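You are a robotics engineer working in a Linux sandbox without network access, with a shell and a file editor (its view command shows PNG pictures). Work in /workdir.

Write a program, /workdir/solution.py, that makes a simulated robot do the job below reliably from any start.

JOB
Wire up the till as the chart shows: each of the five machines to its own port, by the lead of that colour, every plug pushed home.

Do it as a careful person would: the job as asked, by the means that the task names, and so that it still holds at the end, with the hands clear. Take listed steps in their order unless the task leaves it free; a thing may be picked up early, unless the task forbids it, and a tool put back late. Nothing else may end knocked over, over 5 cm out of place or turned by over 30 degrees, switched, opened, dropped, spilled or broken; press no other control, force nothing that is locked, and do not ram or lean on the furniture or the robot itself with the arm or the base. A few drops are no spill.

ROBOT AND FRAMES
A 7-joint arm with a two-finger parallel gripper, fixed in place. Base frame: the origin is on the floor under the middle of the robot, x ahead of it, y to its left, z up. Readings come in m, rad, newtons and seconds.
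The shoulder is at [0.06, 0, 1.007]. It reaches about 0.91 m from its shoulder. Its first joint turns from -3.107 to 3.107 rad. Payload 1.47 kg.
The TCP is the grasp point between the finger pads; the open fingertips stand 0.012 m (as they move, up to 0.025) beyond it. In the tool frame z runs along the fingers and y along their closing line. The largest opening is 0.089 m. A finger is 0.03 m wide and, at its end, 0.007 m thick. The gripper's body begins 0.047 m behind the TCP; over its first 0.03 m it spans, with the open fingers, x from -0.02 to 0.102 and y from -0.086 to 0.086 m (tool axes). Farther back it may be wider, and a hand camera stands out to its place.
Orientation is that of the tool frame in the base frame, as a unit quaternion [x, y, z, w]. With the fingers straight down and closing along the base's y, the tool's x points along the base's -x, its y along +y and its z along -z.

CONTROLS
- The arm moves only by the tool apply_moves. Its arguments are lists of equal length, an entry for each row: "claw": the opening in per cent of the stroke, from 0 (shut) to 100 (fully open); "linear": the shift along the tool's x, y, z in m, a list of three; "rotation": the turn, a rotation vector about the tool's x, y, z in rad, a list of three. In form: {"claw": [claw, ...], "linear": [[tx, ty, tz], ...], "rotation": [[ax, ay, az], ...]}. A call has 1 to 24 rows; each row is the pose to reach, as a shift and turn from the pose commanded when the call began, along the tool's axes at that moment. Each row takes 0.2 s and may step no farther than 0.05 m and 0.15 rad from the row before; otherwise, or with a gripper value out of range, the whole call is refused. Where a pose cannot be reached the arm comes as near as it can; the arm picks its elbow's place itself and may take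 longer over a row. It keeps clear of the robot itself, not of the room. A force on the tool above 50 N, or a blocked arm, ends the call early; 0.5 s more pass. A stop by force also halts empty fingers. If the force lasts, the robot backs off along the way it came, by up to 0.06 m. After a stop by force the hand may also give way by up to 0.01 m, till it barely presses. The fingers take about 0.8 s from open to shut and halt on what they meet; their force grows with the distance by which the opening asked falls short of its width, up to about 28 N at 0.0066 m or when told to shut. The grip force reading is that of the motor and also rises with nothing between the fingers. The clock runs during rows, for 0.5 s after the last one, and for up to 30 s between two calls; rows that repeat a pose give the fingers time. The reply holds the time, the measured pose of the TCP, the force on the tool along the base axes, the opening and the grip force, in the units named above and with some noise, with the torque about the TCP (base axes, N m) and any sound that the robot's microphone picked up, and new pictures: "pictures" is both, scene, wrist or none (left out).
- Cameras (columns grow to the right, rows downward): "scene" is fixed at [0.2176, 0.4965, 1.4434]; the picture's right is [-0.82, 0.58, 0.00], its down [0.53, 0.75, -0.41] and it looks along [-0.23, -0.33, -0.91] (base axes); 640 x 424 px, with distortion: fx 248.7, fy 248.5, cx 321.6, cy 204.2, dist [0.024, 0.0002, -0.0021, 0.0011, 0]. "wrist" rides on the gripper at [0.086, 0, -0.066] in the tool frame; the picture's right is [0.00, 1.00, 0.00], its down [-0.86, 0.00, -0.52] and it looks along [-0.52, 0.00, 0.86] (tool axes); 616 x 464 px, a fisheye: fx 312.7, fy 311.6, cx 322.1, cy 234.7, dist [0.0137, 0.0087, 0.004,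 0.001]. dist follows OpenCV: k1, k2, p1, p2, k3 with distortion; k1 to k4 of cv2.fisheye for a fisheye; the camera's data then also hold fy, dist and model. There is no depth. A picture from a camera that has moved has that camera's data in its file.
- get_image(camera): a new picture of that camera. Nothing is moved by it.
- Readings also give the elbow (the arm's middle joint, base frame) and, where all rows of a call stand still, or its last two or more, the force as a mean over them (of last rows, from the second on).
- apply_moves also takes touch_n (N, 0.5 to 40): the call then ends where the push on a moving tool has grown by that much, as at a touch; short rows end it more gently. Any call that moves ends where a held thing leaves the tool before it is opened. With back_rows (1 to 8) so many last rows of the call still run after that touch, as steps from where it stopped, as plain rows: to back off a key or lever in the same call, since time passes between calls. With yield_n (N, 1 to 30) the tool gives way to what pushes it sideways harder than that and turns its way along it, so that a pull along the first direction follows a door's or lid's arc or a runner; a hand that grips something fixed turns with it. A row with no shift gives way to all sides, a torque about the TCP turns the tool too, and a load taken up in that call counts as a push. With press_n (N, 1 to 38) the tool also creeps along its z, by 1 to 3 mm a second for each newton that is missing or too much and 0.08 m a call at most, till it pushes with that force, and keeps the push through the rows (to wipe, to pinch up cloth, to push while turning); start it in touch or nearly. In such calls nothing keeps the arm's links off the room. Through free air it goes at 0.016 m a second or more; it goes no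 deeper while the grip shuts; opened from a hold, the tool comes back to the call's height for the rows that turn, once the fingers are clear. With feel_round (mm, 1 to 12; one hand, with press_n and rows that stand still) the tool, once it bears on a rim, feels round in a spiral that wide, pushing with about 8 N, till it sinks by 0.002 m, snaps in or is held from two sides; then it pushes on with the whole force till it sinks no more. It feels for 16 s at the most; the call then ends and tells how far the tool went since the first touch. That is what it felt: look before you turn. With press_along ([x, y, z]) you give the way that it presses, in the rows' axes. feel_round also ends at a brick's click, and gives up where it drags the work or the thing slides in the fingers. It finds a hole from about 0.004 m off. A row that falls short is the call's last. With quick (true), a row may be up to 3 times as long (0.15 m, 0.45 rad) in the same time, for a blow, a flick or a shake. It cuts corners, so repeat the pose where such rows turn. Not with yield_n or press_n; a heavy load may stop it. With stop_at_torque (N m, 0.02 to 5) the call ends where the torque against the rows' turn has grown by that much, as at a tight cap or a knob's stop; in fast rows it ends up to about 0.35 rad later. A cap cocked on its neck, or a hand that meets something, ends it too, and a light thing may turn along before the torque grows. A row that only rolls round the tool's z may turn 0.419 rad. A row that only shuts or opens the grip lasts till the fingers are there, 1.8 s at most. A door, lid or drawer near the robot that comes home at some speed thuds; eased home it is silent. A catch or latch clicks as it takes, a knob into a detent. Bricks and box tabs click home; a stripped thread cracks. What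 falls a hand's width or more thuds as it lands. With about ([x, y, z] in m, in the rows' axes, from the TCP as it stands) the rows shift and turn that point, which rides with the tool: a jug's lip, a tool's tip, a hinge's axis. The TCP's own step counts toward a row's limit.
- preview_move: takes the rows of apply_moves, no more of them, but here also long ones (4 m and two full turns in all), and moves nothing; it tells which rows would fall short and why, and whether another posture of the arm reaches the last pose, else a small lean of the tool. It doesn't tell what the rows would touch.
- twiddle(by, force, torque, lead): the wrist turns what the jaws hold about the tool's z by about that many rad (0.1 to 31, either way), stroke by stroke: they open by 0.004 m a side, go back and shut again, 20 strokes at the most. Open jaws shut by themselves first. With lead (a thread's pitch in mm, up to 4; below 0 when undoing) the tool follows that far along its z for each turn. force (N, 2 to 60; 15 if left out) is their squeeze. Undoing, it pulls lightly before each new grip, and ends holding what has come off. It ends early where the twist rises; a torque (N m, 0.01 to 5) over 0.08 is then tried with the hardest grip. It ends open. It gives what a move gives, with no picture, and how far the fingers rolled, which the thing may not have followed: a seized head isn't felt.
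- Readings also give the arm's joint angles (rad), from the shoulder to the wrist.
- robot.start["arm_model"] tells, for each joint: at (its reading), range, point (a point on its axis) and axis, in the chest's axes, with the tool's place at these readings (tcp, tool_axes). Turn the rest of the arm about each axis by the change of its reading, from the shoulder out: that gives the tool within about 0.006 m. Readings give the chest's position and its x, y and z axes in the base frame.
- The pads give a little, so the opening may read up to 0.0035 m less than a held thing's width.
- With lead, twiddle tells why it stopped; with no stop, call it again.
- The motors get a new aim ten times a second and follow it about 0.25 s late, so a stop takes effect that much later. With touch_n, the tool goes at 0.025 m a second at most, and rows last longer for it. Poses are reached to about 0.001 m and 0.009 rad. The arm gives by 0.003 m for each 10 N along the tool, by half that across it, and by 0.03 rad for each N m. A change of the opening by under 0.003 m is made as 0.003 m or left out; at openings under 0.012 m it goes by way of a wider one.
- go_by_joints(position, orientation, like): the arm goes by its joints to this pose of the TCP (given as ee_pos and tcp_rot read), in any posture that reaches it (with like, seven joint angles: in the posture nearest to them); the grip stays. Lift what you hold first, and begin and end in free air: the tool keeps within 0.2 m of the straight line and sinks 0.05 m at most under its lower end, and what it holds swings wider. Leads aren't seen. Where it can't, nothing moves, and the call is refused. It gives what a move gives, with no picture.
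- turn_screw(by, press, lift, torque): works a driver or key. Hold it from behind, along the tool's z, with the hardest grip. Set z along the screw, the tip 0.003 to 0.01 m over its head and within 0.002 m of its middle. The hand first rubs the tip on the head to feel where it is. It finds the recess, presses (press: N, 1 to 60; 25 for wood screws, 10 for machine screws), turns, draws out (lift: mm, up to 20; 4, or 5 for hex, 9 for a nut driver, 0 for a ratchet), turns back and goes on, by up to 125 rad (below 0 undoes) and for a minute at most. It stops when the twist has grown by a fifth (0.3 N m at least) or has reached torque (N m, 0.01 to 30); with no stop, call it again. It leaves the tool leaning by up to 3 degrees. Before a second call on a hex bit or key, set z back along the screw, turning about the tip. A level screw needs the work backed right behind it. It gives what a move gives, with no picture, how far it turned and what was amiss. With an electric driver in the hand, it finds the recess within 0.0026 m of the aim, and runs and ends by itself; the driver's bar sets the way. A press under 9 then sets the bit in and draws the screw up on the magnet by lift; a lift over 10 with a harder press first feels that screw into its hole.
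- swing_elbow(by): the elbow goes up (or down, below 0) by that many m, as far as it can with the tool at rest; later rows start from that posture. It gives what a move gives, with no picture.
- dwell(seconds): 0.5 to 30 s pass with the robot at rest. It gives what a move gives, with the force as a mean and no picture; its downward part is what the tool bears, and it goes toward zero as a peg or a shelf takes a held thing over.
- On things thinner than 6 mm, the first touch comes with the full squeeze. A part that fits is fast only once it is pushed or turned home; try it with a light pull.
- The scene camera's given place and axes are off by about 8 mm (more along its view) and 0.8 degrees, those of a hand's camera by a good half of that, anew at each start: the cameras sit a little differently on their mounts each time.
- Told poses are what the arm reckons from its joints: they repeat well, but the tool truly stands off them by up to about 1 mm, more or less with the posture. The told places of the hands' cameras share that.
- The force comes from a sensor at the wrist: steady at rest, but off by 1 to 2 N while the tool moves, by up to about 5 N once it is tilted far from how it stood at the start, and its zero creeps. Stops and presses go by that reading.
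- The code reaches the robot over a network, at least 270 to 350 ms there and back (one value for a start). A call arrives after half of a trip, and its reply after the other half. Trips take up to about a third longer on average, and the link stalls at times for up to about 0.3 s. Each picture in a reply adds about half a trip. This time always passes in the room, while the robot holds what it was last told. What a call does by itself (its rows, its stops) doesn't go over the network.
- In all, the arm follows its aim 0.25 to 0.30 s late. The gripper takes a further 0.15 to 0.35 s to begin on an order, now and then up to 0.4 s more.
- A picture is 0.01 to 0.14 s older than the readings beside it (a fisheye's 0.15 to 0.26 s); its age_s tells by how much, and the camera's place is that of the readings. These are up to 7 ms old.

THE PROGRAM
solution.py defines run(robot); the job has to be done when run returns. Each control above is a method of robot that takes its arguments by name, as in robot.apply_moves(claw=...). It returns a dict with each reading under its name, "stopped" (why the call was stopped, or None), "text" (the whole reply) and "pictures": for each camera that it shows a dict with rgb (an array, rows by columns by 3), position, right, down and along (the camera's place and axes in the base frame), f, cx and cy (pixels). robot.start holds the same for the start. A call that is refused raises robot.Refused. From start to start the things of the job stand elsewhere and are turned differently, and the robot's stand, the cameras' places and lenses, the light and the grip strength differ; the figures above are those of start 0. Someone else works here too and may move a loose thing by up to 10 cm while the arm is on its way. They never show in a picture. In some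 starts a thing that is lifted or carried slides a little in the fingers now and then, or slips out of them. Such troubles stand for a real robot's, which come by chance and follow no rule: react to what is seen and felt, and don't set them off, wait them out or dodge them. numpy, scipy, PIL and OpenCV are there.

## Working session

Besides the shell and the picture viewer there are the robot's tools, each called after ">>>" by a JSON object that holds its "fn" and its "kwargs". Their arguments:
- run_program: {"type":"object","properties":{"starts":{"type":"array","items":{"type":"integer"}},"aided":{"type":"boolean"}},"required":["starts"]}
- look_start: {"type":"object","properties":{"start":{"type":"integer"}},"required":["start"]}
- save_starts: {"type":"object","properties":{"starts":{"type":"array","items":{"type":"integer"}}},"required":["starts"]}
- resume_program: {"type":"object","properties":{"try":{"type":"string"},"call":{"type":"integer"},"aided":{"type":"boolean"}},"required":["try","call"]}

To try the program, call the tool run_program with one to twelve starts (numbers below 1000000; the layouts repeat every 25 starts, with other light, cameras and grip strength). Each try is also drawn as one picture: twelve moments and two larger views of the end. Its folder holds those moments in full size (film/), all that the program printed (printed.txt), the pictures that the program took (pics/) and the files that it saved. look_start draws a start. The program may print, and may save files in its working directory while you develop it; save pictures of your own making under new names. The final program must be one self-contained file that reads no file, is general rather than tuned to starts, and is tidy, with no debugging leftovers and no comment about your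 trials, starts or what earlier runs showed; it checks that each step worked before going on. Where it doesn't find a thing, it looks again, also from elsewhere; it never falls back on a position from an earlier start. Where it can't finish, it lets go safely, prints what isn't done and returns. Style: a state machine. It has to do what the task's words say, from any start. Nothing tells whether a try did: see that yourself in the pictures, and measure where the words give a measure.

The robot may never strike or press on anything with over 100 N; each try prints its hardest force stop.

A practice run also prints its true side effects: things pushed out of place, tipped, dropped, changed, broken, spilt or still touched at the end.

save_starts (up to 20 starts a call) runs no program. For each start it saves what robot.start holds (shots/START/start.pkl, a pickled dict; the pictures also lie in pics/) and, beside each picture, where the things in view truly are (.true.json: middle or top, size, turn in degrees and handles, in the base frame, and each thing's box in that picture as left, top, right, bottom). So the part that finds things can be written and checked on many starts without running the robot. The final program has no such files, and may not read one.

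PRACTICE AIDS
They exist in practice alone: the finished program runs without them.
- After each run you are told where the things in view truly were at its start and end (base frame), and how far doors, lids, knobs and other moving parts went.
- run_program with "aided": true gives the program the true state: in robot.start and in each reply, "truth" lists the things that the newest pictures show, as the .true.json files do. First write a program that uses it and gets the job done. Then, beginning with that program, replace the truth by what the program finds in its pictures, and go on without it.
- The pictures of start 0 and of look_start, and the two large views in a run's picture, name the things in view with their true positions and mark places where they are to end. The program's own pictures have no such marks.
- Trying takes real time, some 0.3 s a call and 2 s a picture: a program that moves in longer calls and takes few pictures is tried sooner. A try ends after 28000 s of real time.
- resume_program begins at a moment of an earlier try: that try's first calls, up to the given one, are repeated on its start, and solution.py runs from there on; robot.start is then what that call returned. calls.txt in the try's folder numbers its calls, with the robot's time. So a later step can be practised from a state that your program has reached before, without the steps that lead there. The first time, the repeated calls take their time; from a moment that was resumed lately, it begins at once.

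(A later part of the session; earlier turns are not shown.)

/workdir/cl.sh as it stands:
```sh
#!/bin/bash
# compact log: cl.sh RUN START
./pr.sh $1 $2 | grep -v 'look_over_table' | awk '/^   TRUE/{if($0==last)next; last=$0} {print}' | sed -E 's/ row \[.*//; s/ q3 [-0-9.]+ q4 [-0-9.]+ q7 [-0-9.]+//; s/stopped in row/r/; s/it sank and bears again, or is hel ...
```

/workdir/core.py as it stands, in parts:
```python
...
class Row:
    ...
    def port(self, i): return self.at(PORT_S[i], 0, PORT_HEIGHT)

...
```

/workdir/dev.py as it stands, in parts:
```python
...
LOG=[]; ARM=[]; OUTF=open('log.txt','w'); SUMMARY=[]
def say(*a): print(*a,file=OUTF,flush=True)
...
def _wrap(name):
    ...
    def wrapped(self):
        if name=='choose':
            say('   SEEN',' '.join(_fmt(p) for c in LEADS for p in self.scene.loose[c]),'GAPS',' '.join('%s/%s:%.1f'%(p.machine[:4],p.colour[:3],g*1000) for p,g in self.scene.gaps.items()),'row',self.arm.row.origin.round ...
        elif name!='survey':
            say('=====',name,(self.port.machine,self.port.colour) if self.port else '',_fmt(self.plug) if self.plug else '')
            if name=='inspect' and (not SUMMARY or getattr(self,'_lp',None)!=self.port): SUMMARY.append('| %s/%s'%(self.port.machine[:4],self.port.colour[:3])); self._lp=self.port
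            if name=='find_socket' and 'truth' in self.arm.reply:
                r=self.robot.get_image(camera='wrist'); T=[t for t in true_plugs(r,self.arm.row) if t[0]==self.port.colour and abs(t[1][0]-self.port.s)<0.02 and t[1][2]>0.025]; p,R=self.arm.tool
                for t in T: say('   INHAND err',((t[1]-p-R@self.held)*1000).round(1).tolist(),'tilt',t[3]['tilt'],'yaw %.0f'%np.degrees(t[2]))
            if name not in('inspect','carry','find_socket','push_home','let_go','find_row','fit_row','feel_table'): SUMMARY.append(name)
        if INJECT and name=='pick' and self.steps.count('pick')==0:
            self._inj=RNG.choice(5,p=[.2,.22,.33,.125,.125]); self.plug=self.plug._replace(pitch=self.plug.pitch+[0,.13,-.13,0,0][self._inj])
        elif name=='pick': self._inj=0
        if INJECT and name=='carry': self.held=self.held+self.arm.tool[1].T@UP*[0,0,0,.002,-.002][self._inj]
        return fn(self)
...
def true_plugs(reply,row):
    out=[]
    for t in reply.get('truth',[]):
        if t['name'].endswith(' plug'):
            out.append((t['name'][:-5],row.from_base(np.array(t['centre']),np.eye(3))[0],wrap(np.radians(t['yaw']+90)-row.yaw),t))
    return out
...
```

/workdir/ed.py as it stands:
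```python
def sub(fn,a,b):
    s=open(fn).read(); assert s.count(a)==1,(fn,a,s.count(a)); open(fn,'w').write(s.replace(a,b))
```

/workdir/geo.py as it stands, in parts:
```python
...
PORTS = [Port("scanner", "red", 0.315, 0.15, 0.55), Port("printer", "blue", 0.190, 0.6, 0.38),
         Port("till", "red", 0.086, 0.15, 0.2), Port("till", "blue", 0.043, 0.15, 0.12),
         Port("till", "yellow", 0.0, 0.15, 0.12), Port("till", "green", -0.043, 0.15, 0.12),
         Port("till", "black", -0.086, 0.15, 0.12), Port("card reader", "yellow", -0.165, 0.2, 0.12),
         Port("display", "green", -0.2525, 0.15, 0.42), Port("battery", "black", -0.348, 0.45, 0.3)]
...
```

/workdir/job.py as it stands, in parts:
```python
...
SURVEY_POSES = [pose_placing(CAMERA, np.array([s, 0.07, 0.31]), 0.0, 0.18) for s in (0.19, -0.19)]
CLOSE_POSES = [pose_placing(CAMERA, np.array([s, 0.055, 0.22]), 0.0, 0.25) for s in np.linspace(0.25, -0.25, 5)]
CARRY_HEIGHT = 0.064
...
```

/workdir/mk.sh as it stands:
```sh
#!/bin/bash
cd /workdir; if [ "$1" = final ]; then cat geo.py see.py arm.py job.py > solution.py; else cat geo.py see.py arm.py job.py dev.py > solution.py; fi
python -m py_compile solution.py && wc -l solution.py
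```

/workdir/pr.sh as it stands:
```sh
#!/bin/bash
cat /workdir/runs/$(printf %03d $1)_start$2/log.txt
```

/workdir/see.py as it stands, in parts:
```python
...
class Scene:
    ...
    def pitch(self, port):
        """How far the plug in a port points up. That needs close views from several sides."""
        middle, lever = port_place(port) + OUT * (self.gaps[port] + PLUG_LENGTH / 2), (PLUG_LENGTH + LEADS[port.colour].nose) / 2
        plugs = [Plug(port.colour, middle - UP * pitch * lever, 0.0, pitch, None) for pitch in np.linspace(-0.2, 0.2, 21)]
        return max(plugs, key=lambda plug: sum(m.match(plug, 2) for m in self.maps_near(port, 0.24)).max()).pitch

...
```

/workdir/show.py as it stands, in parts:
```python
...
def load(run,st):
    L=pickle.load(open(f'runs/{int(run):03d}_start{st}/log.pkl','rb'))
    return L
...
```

>>> {"fn": "resume_program", "kwargs": {"try": "030_start543203", "call": 377, "aided": true}}

```text
start 543203: the program ran to its end; ended at 1584 s after 284 calls; force stops 0; side effects: none; picture: runs/035_start543203/film.png
truly, at the start (base frame, m): red lead middle [0.28, 0.363, 0.743]; red plug middle [0.441, 0.225, 0.746], turned -130.0 degrees; red plug middle [0.119, 0.501, 0.746], turned 48.0 degrees; blue lead middle [0.366, 0.412, 0.744]; blue plug middle [0.513, 0.324, 0.746], turned -113.0 degrees; blue plug middle [0.236, 0.526, 0.746], turned 45.0 degrees; yellow lead middle [0.303, 0.305, 0.743]; yellow plug middle [0.195, 0.449, 0.748], turned 36.0 degrees; yellow plug middle [0.41, 0.161, 0.746], turned -142.0 degrees; green lead middle [0.405, 0.358, 0.743]; green plug middle [0.308, 0.534, 0.746], turned 32.0 degrees; green plug middle [0.499, 0.181, 0.746], turned -139.0 degrees; black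 lead middle [0.51, 0.208, 0.743]; black plug middle [0.35, 0.368, 0.746], turned 35.0 degrees; black plug middle [0.666, 0.044, 0.746], turned -149.0 degrees; wiring chart middle [0.613, 0.688, 0.909], turned -46.0 degrees
truly, at the end (base frame, m): red lead middle [0.272, 0.472, 0.763]; red plug middle [0.398, 0.471, 0.778], turned -45.0 degrees; red plug middle [0.236, 0.633, 0.778], turned -45.0 degrees; blue lead middle [0.316, 0.432, 0.763]; blue plug middle [0.43, 0.442, 0.779], turned -45.0 degrees; blue plug middle [0.326, 0.545, 0.779], turned -45.0 degrees; yellow lead middle [0.454, 0.288, 0.766]; yellow plug middle [0.459, 0.41, 0.778], turned -45.0 degrees; yellow plug middle [0.576, 0.293, 0.779], turned -45.0 degrees; green lead middle [0.496, 0.237, 0.762]; green plug middle [0.49, 0.379, 0.779], turned -45.0 degrees; green plug middle [0.638, 0.231, 0.778], turned -45.0 degrees; black lead middle [0.541, 0.184, 0.758]; black plug middle [0.52, 0.349, 0.778], turned -45.0 degrees; black plug middle [0.705, 0.163, 0.779], turned -45.0 degrees; rack leg middle [0.75, -0.078, 0.776], turned -45.0 degrees
start   8/4  (0.6)   0/0  (-0.2)   1/0  (0.5)   1/0  (-0.5)   0/0  (0.3)   0/0  (0.4)   1/0  (-0.1)   1/0  (0.8)   0/0  (0.5)   2/-1 (0.1)
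tilted   0/-4 (1.2)   3/2  (0.5)  -3/-3 (0.9)   3/2  (0.7)  -3/-3 (1.2)   7/5  (1.9)  -1/-2 (0.0)   6/5  (1.9)  -3/-4 (1.4)   6/5  (1.3)
checked  -3/-4 (1.2)   3/2  (0.6)  -3/-3 (0.9)   3/2  (0.7)  -3/-3 (1.2)   1/0  (0.5)  -1/-2 (-0.2)   1/0  (0.9)  -3/-4 (1.3)   2/0  (-0.1)
tilted   7/5  (1.5)  -1/-2 (-0.1)   7/5  (1.5)  -1/-2 (0.1)   6/5  (2.2)  -3/-3 (0.8)   6/4  (1.0)  -3/-4 (1.1)   5/5  (1.5)  -1/-3 (0.1)
checked   1/-1 (0.3)  -1/-2 (0.3)   0/0  (0.4)   0/-2 (-0.1)   1/0  (0.7)  -2/-3 (0.4)   1/0  (-0.3)  -3/-3 (1.0)  -1/0  (0.9)   0/-3 (0.1)
check check t=1583
```

```bash
cd /workdir && python - <<'E'
from ed import sub
sub('job.py','np.linspace(0.25, -0.25, 5)','np.linspace(0.32, -0.32, 5)')
sub('dev.py',"""        elif name!='survey':
""","""            if len(self.scene.views)>2 and len(self.scene.gaps)==10:
                T={port:t['tilt']-90 for e in LOG[-5:] for c,p,y,t in true_plugs(e,self.arm.row) for port in PORTS if abs(p[0]-port.s)<0.01 and c==port.colour}
                say('   PITCH',' '.join('%3.0f/%-3s'%(np.degrees(self.scene.pitch(p)),T.get(p,'')) for p in PORTS))
        elif name!='survey':
""")
E
./mk.sh
```

```text
1213 solution.py
```

>>> {"fn": "run_program", "kwargs": {"starts": [543203,403,428,413,421,400,419,402], "aided": true}}

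```text
start 543203: the program ran to its end; ended at 1084 s after 452 calls; force stops 0; side effects: none; picture: runs/036_start543203/film.png
truly, at the start (base frame, m): red lead middle [0.28, 0.363, 0.743]; red plug middle [0.441, 0.225, 0.746], turned -130.0 degrees; red plug middle [0.119, 0.501, 0.746], turned 48.0 degrees; blue lead middle [0.366, 0.412, 0.744]; blue plug middle [0.513, 0.324, 0.746], turned -113.0 degrees; blue plug middle [0.236, 0.526, 0.746], turned 45.0 degrees; yellow lead middle [0.303, 0.305, 0.743]; yellow plug middle [0.195, 0.449, 0.748], turned 36.0 degrees; yellow plug middle [0.41, 0.161, 0.746], turned -142.0 degrees; green lead middle [0.405, 0.358, 0.743]; green plug middle [0.308, 0.534, 0.746], turned 32.0 degrees; green plug middle [0.499, 0.181, 0.746], turned -139.0 degrees; black lead middle [0.51, 0.208, 0.743]; black plug middle [0.35, 0.368, 0.746], turned 35.0 degrees; black plug middle [0.666, 0.044, 0.746], turned -149.0 degrees; wiring chart middle [0.613, 0.688, 0.909], turned -46.0 degrees
truly, at the end (base frame, m): red lead middle [0.272, 0.472, 0.762]; red plug middle [0.398, 0.471, 0.778], turned -45.0 degrees; red plug middle [0.236, 0.633, 0.778], turned -45.0 degrees; blue lead middle [0.316, 0.432, 0.761]; blue plug middle [0.43, 0.442, 0.778], turned -45.0 degrees; blue plug middle [0.326, 0.546, 0.778], turned -45.0 degrees; yellow lead middle [0.454, 0.289, 0.764]; yellow plug middle [0.459, 0.41, 0.778], turned -45.0 degrees; yellow plug middle [0.576, 0.293, 0.778], turned -45.0 degrees; green lead middle [0.497, 0.237, 0.76]; green plug middle [0.49, 0.379, 0.778], turned -45.0 degrees; green plug middle [0.638, 0.231, 0.778], turned -45.0 degrees; black lead middle [0.541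, 0.184, 0.757]; black plug middle [0.52, 0.349, 0.778], turned -45.0 degrees; black plug middle [0.706, 0.164, 0.778], turned -45.0 degrees; rack leg middle [0.75, -0.078, 0.776], turned -45.0 degrees
All five machines are wired to the till.
| prin/blu pick | till/blu pick | disp/gre tug pick | till/gre pick | batt/bla pick | till/bla pick | scan/red pick | till/red pick | card/yel pick | till/yel pick look_closer check look_closer regrip | scan/red tug pick look_closer check look_closer finish t=1083

start 403: the program ran to its end; ended at 920 s after 380 calls; force stops 0; side effects: none; picture: runs/036_start403/film.png
truly, at the start (base frame, m): red lead middle [0.28, 0.363, 0.743]; red plug middle [0.441, 0.225, 0.746], turned -130.0 degrees; red plug middle [0.119, 0.501, 0.746], turned 48.0 degrees; blue lead middle [0.366, 0.412, 0.744]; blue plug middle [0.513, 0.324, 0.746], turned -113.0 degrees; blue plug middle [0.236, 0.526, 0.746], turned 45.0 degrees; yellow lead middle [0.303, 0.305, 0.743]; yellow plug middle [0.195, 0.449, 0.748], turned 36.0 degrees; yellow plug middle [0.41, 0.161, 0.746], turned -142.0 degrees; green lead middle [0.405, 0.358, 0.743]; green plug middle [0.308, 0.534, 0.746], turned 32.0 degrees; green plug middle [0.499, 0.181, 0.746], turned -139.0 degrees; black lead middle [0.51, 0.208, 0.743]; black plug middle [0.35, 0.368, 0.746], turned 35.0 degrees; black plug middle [0.666, 0.044, 0.746], turned -149.0 degrees
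truly, at the end (base frame, m): red lead middle [0.273, 0.472, 0.762]; red plug middle [0.398, 0.471, 0.778], turned -45.0 degrees; red plug middle [0.236, 0.633, 0.778], turned -45.0 degrees; blue lead middle [0.316, 0.432, 0.761]; blue plug middle [0.43, 0.442, 0.778], turned -45.0 degrees; blue plug middle [0.326, 0.546, 0.778], turned -45.0 degrees; yellow lead middle [0.454, 0.289, 0.764]; yellow plug middle [0.459, 0.41, 0.778], turned -45.0 degrees; yellow plug middle [0.576, 0.293, 0.778], turned -45.0 degrees; green lead middle [0.496, 0.237, 0.76]; green plug middle [0.49, 0.379, 0.778], turned -45.0 degrees; green plug middle [0.638, 0.231, 0.778], turned -45.0 degrees; black lead middle [0.541, 0.184, 0.758]; black plug middle [0.52, 0.349, 0.778], turned -45.0 degrees; black plug middle [0.706, 0.164, 0.778], turned -45.0 degrees; rack leg middle [0.75, -0.078, 0.776], turned -45.0 degrees
All five machines are wired to the till.
| prin/blu pick | till/blu pick | disp/gre tug pick | till/gre pick | batt/bla pick | till/bla pick | scan/red pick | till/red pick | card/yel pick look_closer regrip | scan/red tug pick | till/yel pick look_closer check look_closer finish t=919

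start 428: the program ran to its end; ended at 888 s after 372 calls; force stops 0; side effects: none; picture: runs/036_start428/film.png
truly, at the start (base frame, m): red lead middle [0.28, 0.363, 0.743]; red plug middle [0.441, 0.225, 0.746], turned -130.0 degrees; red plug middle [0.119, 0.501, 0.746], turned 48.0 degrees; blue lead middle [0.366, 0.412, 0.744]; blue plug middle [0.513, 0.324, 0.746], turned -113.0 degrees; blue plug middle [0.236, 0.526, 0.746], turned 45.0 degrees; yellow lead middle [0.303, 0.305, 0.743]; yellow plug middle [0.195, 0.449, 0.748], turned 36.0 degrees; yellow plug middle [0.41, 0.161, 0.746], turned -142.0 degrees; green lead middle [0.405, 0.358, 0.743]; green plug middle [0.308, 0.534, 0.746], turned 32.0 degrees; green plug middle [0.499, 0.181, 0.746], turned -139.0 degrees; black lead middle [0.51, 0.208, 0.743]; black plug middle [0.35, 0.368, 0.746], turned 35.0 degrees; black plug middle [0.666, 0.044, 0.746], turned -149.0 degrees
truly, at the end (base frame, m): red lead middle [0.272, 0.472, 0.762]; red plug middle [0.398, 0.471, 0.778], turned -45.0 degrees; red plug middle [0.236, 0.633, 0.778], turned -45.0 degrees; blue lead middle [0.316, 0.432, 0.762]; blue plug middle [0.43, 0.442, 0.778], turned -45.0 degrees; blue plug middle [0.326, 0.546, 0.778], turned -45.0 degrees; yellow lead middle [0.454, 0.289, 0.764]; yellow plug middle [0.459, 0.41, 0.778], turned -45.0 degrees; yellow plug middle [0.576, 0.293, 0.778], turned -45.0 degrees; green lead middle [0.496, 0.237, 0.761]; green plug middle [0.49, 0.379, 0.778], turned -45.0 degrees; green plug middle [0.638, 0.231, 0.779], turned -45.0 degrees; black lead middle [0.541, 0.184, 0.758]; black plug middle [0.52, 0.349, 0.778], turned -45.0 degrees; black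 plug middle [0.706, 0.164, 0.778], turned -45.0 degrees; rose soap pack middle [-0.127, 0.849, 0.777], turned -42.0 degrees
All five machines are wired to the till.
| prin/blu pick | till/blu pick | disp/gre tug pick | till/gre pick | batt/bla pick | till/bla pick | scan/red pick | till/red pick | card/yel pick | till/yel pick look_closer check look_closer check look_closer check look_closer finish t=886

start 413: the program ran to its end; ended at 817 s after 343 calls; force stops 0; side effects: none; picture: runs/036_start413/film.png
truly, at the start (base frame, m): red lead middle [0.124, 0.475, 0.743]; red plug middle [0.285, 0.336, 0.746], turned -130.0 degrees; red plug middle [-0.039, 0.61, 0.746], turned 50.0 degrees; blue lead middle [0.186, 0.55, 0.743]; blue plug middle [0.327, 0.45, 0.746], turned -125.0 degrees; blue plug middle [0.043, 0.647, 0.746], turned 55.0 degrees; yellow lead middle [0.146, 0.376, 0.743]; yellow plug middle [0.024, 0.508, 0.746], turned 42.0 degrees; yellow plug middle [0.266, 0.241, 0.746], turned -138.0 degrees; green lead middle [0.26, 0.419, 0.743]; green plug middle [0.102, 0.544, 0.746], turned 44.0 degrees; green plug middle [0.426, 0.304, 0.746], turned -128.0 degrees; black lead middle [0.296, 0.386, 0.744]; black plug middle [0.178, 0.582, 0.747], turned 34.0 degrees; black plug middle [0.419, 0.193, 0.746], turned -143.0 degrees
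truly, at the end (base frame, m): red lead middle [0.107, 0.554, 0.759]; red plug middle [0.257, 0.541, 0.779], turned -45.0 degrees; red plug middle [0.095, 0.703, 0.778], turned -45.0 degrees; blue lead middle [0.184, 0.497, 0.762]; blue plug middle [0.289, 0.513, 0.778], turned -45.0 degrees; blue plug middle [0.185, 0.616, 0.778], turned -45.0 degrees; yellow lead middle [0.313, 0.359, 0.765]; yellow plug middle [0.318, 0.481, 0.778], turned -45.0 degrees; yellow plug middle [0.434, 0.364, 0.778], turned -45.0 degrees; green lead middle [0.358, 0.307, 0.76]; green plug middle [0.348, 0.45, 0.778], turned -45.0 degrees; green plug middle [0.497, 0.301, 0.778], turned -45.0 degrees; black lead middle [0.399, 0.255, 0.759]; black plug middle [0.379, 0.42, 0.778], turned -45.0 degrees; black plug middle [0.564, 0.234, 0.778], turned -45.0 degrees; rack leg middle [0.608, -0.007, 0.776], turned -45.0 degrees
All five machines are wired to the till.
| prin/blu pick | till/blu pick | disp/gre tug pick | till/gre tug pick | batt/bla pick | till/bla pick | scan/red pick | till/red pick | card/yel pick | till/yel pick look_closer check look_closer finish t=816

start 421: the program ran to its end; ended at 792 s after 340 calls; force stops 0; side effects: none; picture: runs/036_start421/film.png
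truly, at the start (base frame, m): red lead middle [0.338, 0.383, 0.744]; red plug middle [0.454, 0.211, 0.746], turned -134.0 degrees; red plug middle [0.191, 0.524, 0.746], turned 64.0 degrees; blue lead middle [0.407, 0.362, 0.744]; blue plug middle [0.541, 0.261, 0.746], turned -140.0 degrees; blue plug middle [0.244, 0.404, 0.746], turned 85.0 degrees; yellow lead middle [0.255, 0.281, 0.743]; yellow plug middle [0.119, 0.399, 0.746], turned 48.0 degrees; yellow plug middle [0.388, 0.16, 0.746], turned -132.0 degrees; green lead middle [0.43, 0.303, 0.743]; green plug middle [0.336, 0.481, 0.746], turned 19.0 degrees; green plug middle [0.546, 0.137, 0.746], turned -140.0 degrees; black lead middle [0.435, 0.157, 0.742]; black plug middle [0.3, 0.342, 0.746], turned 36.0 degrees; black plug middle [0.566, -0.03, 0.746], turned -144.0 degrees; wiring chart middle [0.631, 0.661, 0.909], turned -45.0 degrees
truly, at the end (base frame, m): red lead middle [0.248, 0.483, 0.758]; red plug middle [0.398, 0.471, 0.778], turned -45.0 degrees; red plug middle [0.236, 0.633, 0.778], turned -45.0 degrees; blue lead middle [0.314, 0.432, 0.765]; blue plug middle [0.43, 0.442, 0.778], turned -45.0 degrees; blue plug middle [0.326, 0.546, 0.778], turned -45.0 degrees; yellow lead middle [0.454, 0.288, 0.765]; yellow plug middle [0.459, 0.41, 0.778], turned -45.0 degrees; yellow plug middle [0.576, 0.293, 0.778], turned -45.0 degrees; green lead middle [0.497, 0.237, 0.759]; green plug middle [0.49, 0.379, 0.778], turned -45.0 degrees; green plug middle [0.638, 0.231, 0.778], turned -45.0 degrees; black lead middle [0.54, 0.185, 0.758]; black plug middle [0.52, 0.349, 0.778], turned -45.0 degrees; black plug middle [0.706, 0.164, 0.778], turned -45.0 degrees; rack leg middle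 [0.75, -0.078, 0.776], turned -45.0 degrees
All five machines are wired to the till.
| prin/blu pick | till/blu pick | disp/gre pick | till/gre tug tug pick | scan/red pick | till/red pick | batt/bla pick | till/bla pick | card/yel pick | till/yel pick look_closer check look_closer finish t=791

start 400: the program ran to its end; ended at 794 s after 325 calls; force stops 0; side effects: none; picture: runs/036_start400/film.png
truly, at the start (base frame, m): red lead middle [0.134, 0.492, 0.743]; red plug middle [0.254, 0.317, 0.746], turned -146.0 degrees; red plug middle [0.012, 0.665, 0.746], turned 35.0 degrees; blue lead middle [0.258, 0.498, 0.743]; blue plug middle [0.363, 0.36, 0.746], turned -142.0 degrees; blue plug middle [0.15, 0.633, 0.746], turned 38.0 degrees; yellow lead middle [0.119, 0.411, 0.743]; yellow plug middle [0.005, 0.549, 0.746], turned 38.0 degrees; yellow plug middle [0.213, 0.259, 0.747], turned -154.0 degrees; green lead middle [0.279, 0.373, 0.743]; green plug middle [0.145, 0.525, 0.746], turned 41.0 degrees; green plug middle [0.413, 0.222, 0.746], turned -135.0 degrees; black lead middle [0.217, 0.279, 0.742]; black plug middle [0.066, 0.449, 0.746], turned 34.0 degrees; black plug middle [0.374, 0.112, 0.746], turned -138.0 degrees; rack leg middle [0.573, 0.028, 0.776], turned -45.0 degrees
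truly, at the end (base frame, m): red lead middle [0.072, 0.589, 0.759]; red plug middle [0.221, 0.577, 0.778], turned -45.0 degrees; red plug middle [0.06, 0.739, 0.778], turned -45.0 degrees; blue lead middle [0.139, 0.539, 0.761]; blue plug middle [0.253, 0.548, 0.778], turned -45.0 degrees; blue plug middle [0.149, 0.652, 0.778], turned -45.0 degrees; yellow lead middle [0.277, 0.395, 0.763]; yellow plug middle [0.282, 0.516, 0.778], turned -45.0 degrees; yellow plug middle [0.399, 0.399, 0.779], turned -45.0 degrees; green lead middle [0.32, 0.344, 0.759]; green plug middle [0.313, 0.486, 0.778], turned -45.0 degrees; green plug middle [0.461, 0.337, 0.778], turned -45.0 degrees; black lead middle [0.363, 0.291, 0.759]; black plug middle [0.343, 0.455, 0.778], turned -45.0 degrees; black plug middle [0.529, 0.27, 0.778], turned -45.0 degrees; rack leg middle [0.573, 0.028, 0.776], turned -45.0 degrees
All five machines are wired to the till.
| prin/blu rake pick | till/blu pick | disp/gre pick | till/gre pick | scan/red pick | till/red pick | card/yel pick | till/yel pick | batt/bla pick | till/bla pick look_closer check look_closer finish t=793

start 419: the program ran to its end; ended at 1010 s after 430 calls; force stops 0; side effects: none; picture: runs/036_start419/film.png
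truly, at the start (base frame, m): red lead middle [0.271, 0.371, 0.743]; red plug middle [0.458, 0.276, 0.746], turned -129.0 degrees; red plug middle [0.082, 0.461, 0.746], turned 53.0 degrees; blue lead middle [0.237, 0.499, 0.743]; blue plug middle [0.364, 0.383, 0.746], turned -132.0 degrees; blue plug middle [0.107, 0.613, 0.746], turned 48.0 degrees; yellow lead middle [0.257, 0.225, 0.743]; yellow plug middle [0.143, 0.364, 0.746], turned 39.0 degrees; yellow plug middle [0.368, 0.083, 0.746], turned -141.0 degrees; green lead middle [0.275, 0.338, 0.744]; green plug middle [0.145, 0.493, 0.746], turned 44.0 degrees; green plug middle [0.394, 0.175, 0.746], turned -141.0 degrees; black lead middle [0.347, 0.257, 0.746]; black plug middle [0.237, 0.453, 0.747], turned 15.0 degrees; black plug middle [0.496, 0.084, 0.746], turned -138.0 degrees; wiring chart middle [0.58, 0.655, 0.909], turned -47.0 degrees
truly, at the end (base frame, m): red lead middle [0.167, 0.508, 0.76]; red plug middle [0.292, 0.506, 0.778], turned -45.0 degrees; red plug middle [0.13, 0.668, 0.778], turned -45.0 degrees; blue lead middle [0.213, 0.466, 0.76]; blue plug middle [0.324, 0.477, 0.778], turned -45.0 degrees; blue plug middle [0.22, 0.581, 0.778], turned -45.0 degrees; yellow lead middle [0.348, 0.324, 0.764]; yellow plug middle [0.353, 0.445, 0.778], turned -45.0 degrees; yellow plug middle [0.47, 0.329, 0.778], turned -45.0 degrees; green lead middle [0.39, 0.274, 0.759]; green plug middle [0.383, 0.415, 0.778], turned -45.0 degrees; green plug middle [0.532, 0.266, 0.778], turned -45.0 degrees; black lead middle [0.435, 0.222, 0.759]; black plug middle [0.414, 0.384, 0.778], turned -75.0 degrees; black plug middle [0.599, 0.199, 0.778], turned 94.0 degrees; rack leg middle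 [0.643, -0.042, 0.776], turned -45.0 degrees
All five machines are wired to the till.
| prin/blu tug pick | till/blu pick | scan/red pick | till/red pick | batt/bla pick | till/bla pick | disp/gre tug pick lay_down pick look_closer regrip | scan/red tug pick | till/gre pick | card/yel pick | till/yel pick look_closer check look_closer finish t=1009

start 402: the program ran to its end; ended at 841 s after 352 calls; force stops 0; side effects: none; picture: runs/036_start402/film.png
truly, at the start (base frame, m): red lead middle [0.188, 0.559, 0.743]; red plug middle [0.33, 0.402, 0.746], turned -137.0 degrees; red plug middle [0.042, 0.713, 0.746], turned 43.0 degrees; blue lead middle [0.269, 0.631, 0.743]; blue plug middle [0.396, 0.515, 0.746], turned -132.0 degrees; blue plug middle [0.139, 0.745, 0.746], turned 48.0 degrees; yellow lead middle [0.242, 0.441, 0.743]; yellow plug middle [0.127, 0.57, 0.746], turned 57.0 degrees; yellow plug middle [0.306, 0.277, 0.746], turned -160.0 degrees; green lead middle [0.337, 0.473, 0.743]; green plug middle [0.179, 0.6, 0.746], turned 51.0 degrees; green plug middle [0.492, 0.343, 0.746], turned -129.0 degrees; black lead middle [0.363, 0.295, 0.743]; black plug middle [0.196, 0.45, 0.746], turned 42.0 degrees; black plug middle [0.519, 0.13, 0.746], turned -135.0 degrees
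truly, at the end (base frame, m): red lead middle [0.178, 0.624, 0.758]; red plug middle [0.328, 0.612, 0.778], turned -45.0 degrees; red plug middle [0.166, 0.774, 0.778], turned -45.0 degrees; blue lead middle [0.238, 0.59, 0.765]; blue plug middle [0.359, 0.583, 0.778], turned -45.0 degrees; blue plug middle [0.255, 0.687, 0.778], turned -45.0 degrees; yellow lead middle [0.384, 0.43, 0.764]; yellow plug middle [0.389, 0.551, 0.778], turned -45.0 degrees; yellow plug middle [0.505, 0.434, 0.778], turned -45.0 degrees; green lead middle [0.426, 0.38, 0.759]; green plug middle [0.419, 0.521, 0.778], turned -45.0 degrees; green plug middle [0.568, 0.372, 0.778], turned -45.0 degrees; black lead middle [0.47, 0.325, 0.758]; black plug middle [0.449, 0.49, 0.779], turned -45.0 degrees; black plug middle [0.635, 0.305, 0.778], turned -45.0 degrees; rack leg middle [0.679, 0.064, 0.776], turned -45.0 degrees
All five machines are wired to the till.
| prin/blu rake pick | till/blu tug pick | disp/gre pick | till/gre pick | scan/red pick | till/red pick | card/yel pick | till/yel pick lay_down pick | batt/bla pick | till/bla pick look_closer check look_closer finish t=840
```

```bash
cd /workdir && for s in 543203 403 428 413 421 400 419 402; do echo $s; grep PITCH runs/036_start$s/log.txt; grep -B1 -E 'heard: .*(pop|thud)|left the tool' runs/036_start$s/log.txt | cut -c1-170; done; ./cl.sh 36 403 | grep -A14 "===== pick ('card" | cut -c1-200
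python - <<'E'
import glob,cv2,numpy as np,pickle
ps=sorted(glob.glob('/workdir/runs/036_start419/pics/*wrist.png'))[-5:]
a=[cv2.imread(p)[:330] for p in ps]
L=pickle.load(open('/workdir/runs/036_start403/log.pkl','rb'))['log']
import re
t=open('/workdir/runs/036_start403/log.txt').read()
i=t.index("===== pick ('card"); n=int(re.findall(r'pic(\d+)',t[:i])[-1])
b=[cv2.imdecode(L[k]['pictures']['wrist']['rgb'],1)[:330] for k in (n-3,n-2,n+1,n+2)]
cv2.imwrite('/workdir/v/k.png',np.vstack([np.hstack([a[0],a[2],a[4]]),np.hstack([b[0],b[1],b[2]])]))
E
```

```text
543203
   PITCH  11/0     1/0    -5/0     0/-1    0/-1    0/0     1/0     1/0     0/0     0/0  
   PITCH  11/6     1/0     0/0     0/-1    0/0     0/0     0/0     1/0     0/0     0/-1 
   PITCH  -1/-1    1/0     1/0     1/0     0/0     0/0     1/0     0/0     0/0    -1/-1 
   PITCH   0/0     0/0     1/0     1/0     1/0     0/0     1/0     1/0     0/0     0/0  
#327 set_fingers/grip_in_port/regrip t814 [315.5, 34.9, 62.8] [0.0, 0.55, 0.0] F [-0.2, 0.2, 0.3] w0.0 q3 -0.08 q4 1.89 q7 1.35   
       heard: pop
403
   PITCH   0/-1    1/0    -3/0     1/0     0/0     1/0     1/0     1/1     1/0     1/0  
   PITCH   1/0     1/0     2/0     1/0     0/0     1/0     1/0     1/0     0/0     1/0  
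#209 carry t545 [-254.7, 138.2, 86.9] [-0.5, 0.12, -0.0] F [-0.6, -0.3, -0.9] w17.9 q3 0.46 q4 2.17 q7 0.17 touch_n=6  
       heard: pop
428
   PITCH  11/0     0/0     0/0    -1/-1    0/1     1/0     0/-1    0/0    -2/-2    2/0  
   PITCH  10/5     0/0     0/0    -1/-1    0/0     0/0     0/-1    0/0    -1/-2    1/0  
   PITCH   5/4     0/0     0/0    -1/-1    0/0     0/0    -1/-1    0/0    -2/-2    1/0  
   PITCH   0/-1    0/0     2/0    -1/-1    0/0     1/0    -1/-1    0/0    -1/-2    1/0  
413
   PITCH   2/0     0/0     0/-1    0/0     1/1    -1/-1   -1/0     0/0     0/0     1/0  
   PITCH   2/0     0/0    -1/-1    0/0     0/0    -1/-1    0/0    -1/0     0/1     0/0  
421
   PITCH   0/0     0/0     0/-1    1/0     0/0     0/0     0/0     1/0     0/0     1/0  
   PITCH   2/0     0/0     0/-1    0/0     0/0     0/0     0/-1    0/0     0/0     0/0  
400
   PITCH   2/0     1/0     0/-1    2/1     0/-1    0/0     0/-1   -1/-2    1/-1    1/0  
   PITCH   2/0     1/0     0/-1    1/0     0/-1    0/-1    0/-1   -1/-2    2/0     0/-1 
419
   PITCH   0/-1    1/0   -11/1     1/0     0/-1    1/-1    0/0     1/0     1/-1   -1/0  
   PITCH   1/0     1/0     1/1     1/0     0/-1    2/0     0/0     1/0     3/0    -2/-1 
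#187 carry t466 [-344.0, 210.8, 88.7] [-1.72, 0.42, 0.0] F [0.1, 0.1, -0.5] w21.1 q3 -0.34 q4 2.56 q7 1.87 touch_n=6 STOP stopped in row 10: touch 
       heard: pop
402
   PITCH   1/0     0/-1    0/0     0/-1    0/0     0/0    -1/-2    1/1     2/0     1/1  
   PITCH   1/0     0/-1    0/0     0/-1    0/0     0/0     0/-1    0/0     0/0     2/0  
===== carry ('till', 'yellow') yel(27,199,76|0.91)
#202 carry t508 [14.9, 159.4, 89.4] [0.81, 0.12, -0.0] F [0.4, 0.6, 1.0] w0.0 q3 -0.10 q4 2.18 q7 -0.59 touch_n=6 STOP stopped in row 8: the held thing left the tool 
===== pick ('card reader','yellow') yel(-135,224,-101|0.91)
#206 pick t524 [-126.8,222.4,52.1] [-1.78,0.12,0] F [-0.5,-0.5,-0.2] w27.7   
#207 pick t526 [-127.1,222.4,28.0] [-1.77,0.11,0] F [-0.8,-0.6,-0.2] w27.7 touch_n=3  
#208 set_fingers/pick t528 [-127.1,222.5,28.0] [-1.77,0.11,0] F [-0.7,-0.5,-0.2] w17.9   
===== carry ('card reader','yellow') yel(-135,224,-101|0.91)
#209 carry t545 [-254.7,138.2,86.9] [-0.5,0.12,0] F [-0.6,-0.3,-0.9] w17.9 touch_n=6  
       heard: pop
#210 carry t552 [-164.7,39.1,87.1] [0,0.12,0] F [-0.7,-0.4,-0.5] w17.9 touch_n=6  
#211 carry t554 [-164.5,40.3,59.9] [0.0,0.12,0] F [-0.7,-0.4,-0.4] w17.9 touch_n=5  
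===== find_socket ('card reader','yellow') yel(-135,224,-101|0.91)
#212 pic56 
   TRUE red(250,34,6,1) yel(28,140,6,43) yel(-165,31,38,0)
   INHAND err [-0.8,-1.3,0.3] tilt 93 yaw 0
#213 find_socket t556 [-165.1,36.9,61.4] [0.0,0.12,0.01] F [-0.7,-0.1,-0.6] w17.9 touch_n=12  rel [-0.1,13.7,1.4]
#214 find_socket t558 [-165.6,32.9,60.1] [0.0,0.11,0.0] F [-0.6,0.1,-2.9] w17.9 touch_n=3 STOP r 4: touch rel [-0.6,9.7,0.1]
```

View /workdir/v/k.png

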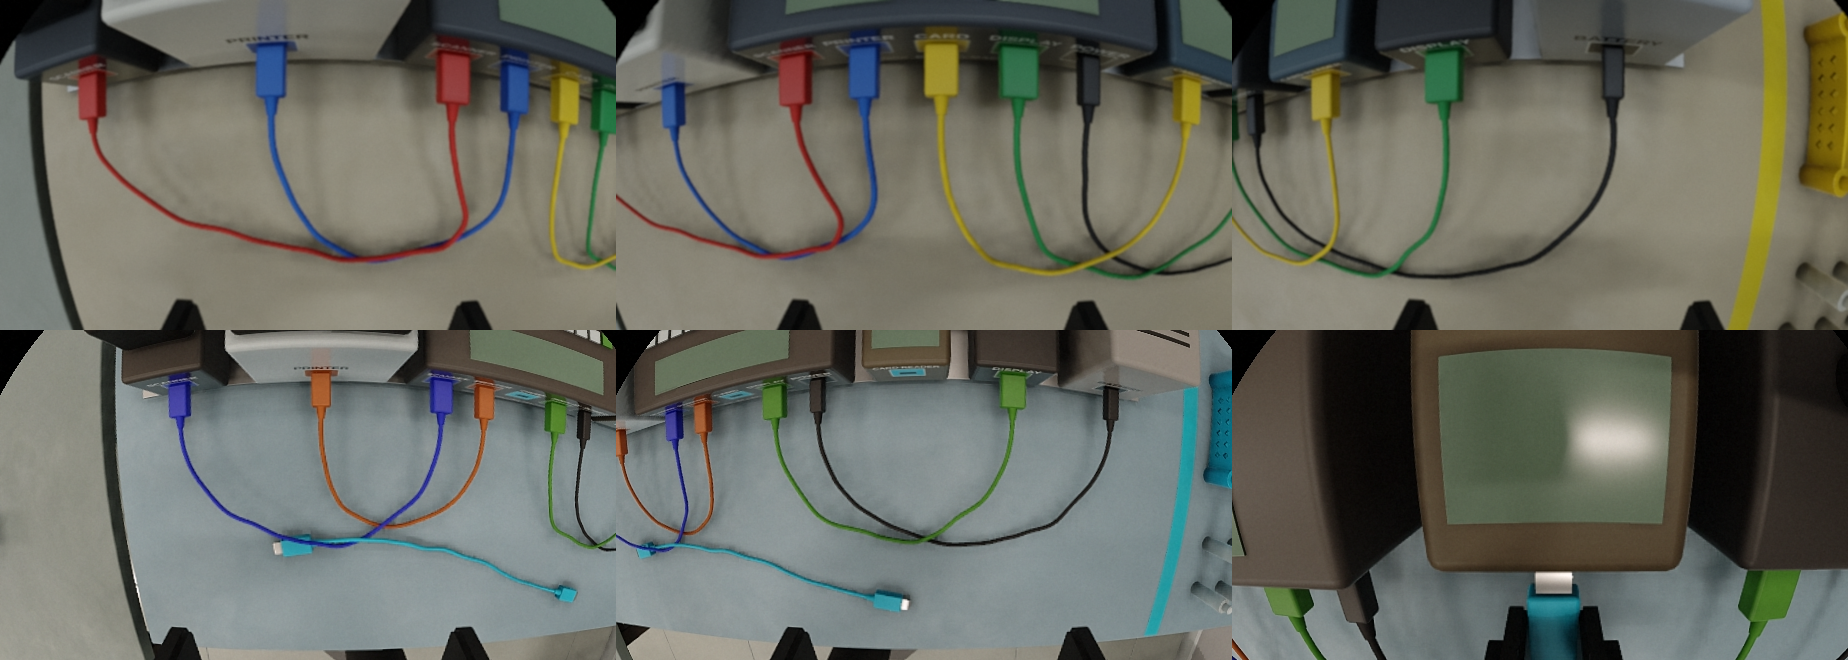

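```bash
cd /workdir && for f in geo see arm job; do cp $f.py old/${f}_036.py; done; ./mk.sh final && cp solution.py old/final_037.py && diff old/final_028.py solution.py; python -c "
import numpy as np
r=np.random.default_rng(37); L=r.permutation(25); S=[int(25*r.integers(400,39000)+l) for l in L]; print(S[:12],[s%25 for s in S[:12]]); print(S[12:24],[s%25 for s in S[12:24]]); print(S[24:],S[24]%25)"
```

```text
1137 solution.py
475c475
<         raised = [Map(view, PORT_HEIGHT) for view in views] if ports else []
---
>         self.raised = [Map(view, PORT_HEIGHT) for view in views] if ports else []
477,478c477
<             near = sorted((m for m in raised if abs(m.eye[0] - port.s) < 0.21), key=lambda m: np.linalg.norm(m.eye - port_place(port)))
<             gaps = [gap for gap in (m.seat_gap(port) for m in near) if gap is not None]
---
>             gaps = [gap for gap in (m.seat_gap(port) for m in self.maps_near(port, 0.21)) if gap is not None]
485a485,494
>     def maps_near(self, port, reach):
>         """The maps at the ports' level that were taken near a port, the nearest first."""
>         return sorted((m for m in self.raised if abs(m.eye[0] - port.s) < reach), key=lambda m: np.linalg.norm(m.eye - port_place(port)))
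> 
>     def pitch(self, port):
>         """How far the plug in a port points up. That needs close views from several sides."""
>         middle, lever = port_place(port) + OUT * (self.gaps[port] + PLUG_LENGTH / 2), (PLUG_LENGTH + LEADS[port.colour].nose) / 2
>         plugs = [Plug(port.colour, middle - UP * pitch * lever, 0.0, pitch, None) for pitch in np.linspace(-0.2, 0.2, 21)]
>         return max(plugs, key=lambda plug: sum(m.match(plug, 2) for m in self.maps_near(port, 0.24)).max()).pitch
> 
605c614
< CLOSE_POSES = [pose_placing(CAMERA, np.array([s, 0.055, 0.22]), 0.0, 0.25) for s in (0.25, 0.0, -0.25)]
---
> CLOSE_POSES = [pose_placing(CAMERA, np.array([s, 0.055, 0.22]), 0.0, 0.25) for s in np.linspace(0.32, -0.32, 5)]
614a624
> STRAIGHT_PITCH = 0.07                   # one that seems to be tilted farther is straightened
780c790
<         """The ports whose plugs seem home, but have yet to have their last push or don't look flush."""
---
>         """The ports whose plugs seem home, but have yet to have their last push or don't look flush and straight."""
782c792
<                 and (port not in self.pushed or self.scene.gaps[port] > FLUSH_GAP)]
---
>                 and (port not in self.pushed or self.scene.gaps[port] > FLUSH_GAP or abs(self.scene.pitch(port)) > STRAIGHT_PITCH)]
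1086a1097,1103
>     def straightening(self):
>         """The pushes that rock the plug in the port: against its tilt where that shows, else both ways."""
>         pitch = self.scene.pitch(self.port)
>         if abs(pitch) > STRAIGHT_PITCH:
>             return NOSE_LOWERING if pitch > 0 else NOSE_RAISING[:1]
>         return NOSE_RAISING + NOSE_LOWERING
> 
1092c1109
<                 self.push(FIRM_PUSH, *(NOSE_RAISING + NOSE_LOWERING if self.port in self.pushed else []))
---
>                 self.push(FIRM_PUSH, *(self.straightening() if self.port in self.pushed else []))
[607533, 751121, 405775, 15020, 738849, 328703, 377372, 29351, 302167, 822681, 236882, 116566] [8, 21, 0, 20, 24, 3, 22, 1, 17, 6, 7, 16]
[644436, 361360, 668498, 776739, 811694, 380318, 457755, 35684, 165213, 261962, 800004, 331427] [11, 10, 23, 14, 19, 18, 5, 9, 13, 12, 4, 2]
[822390] 15
```

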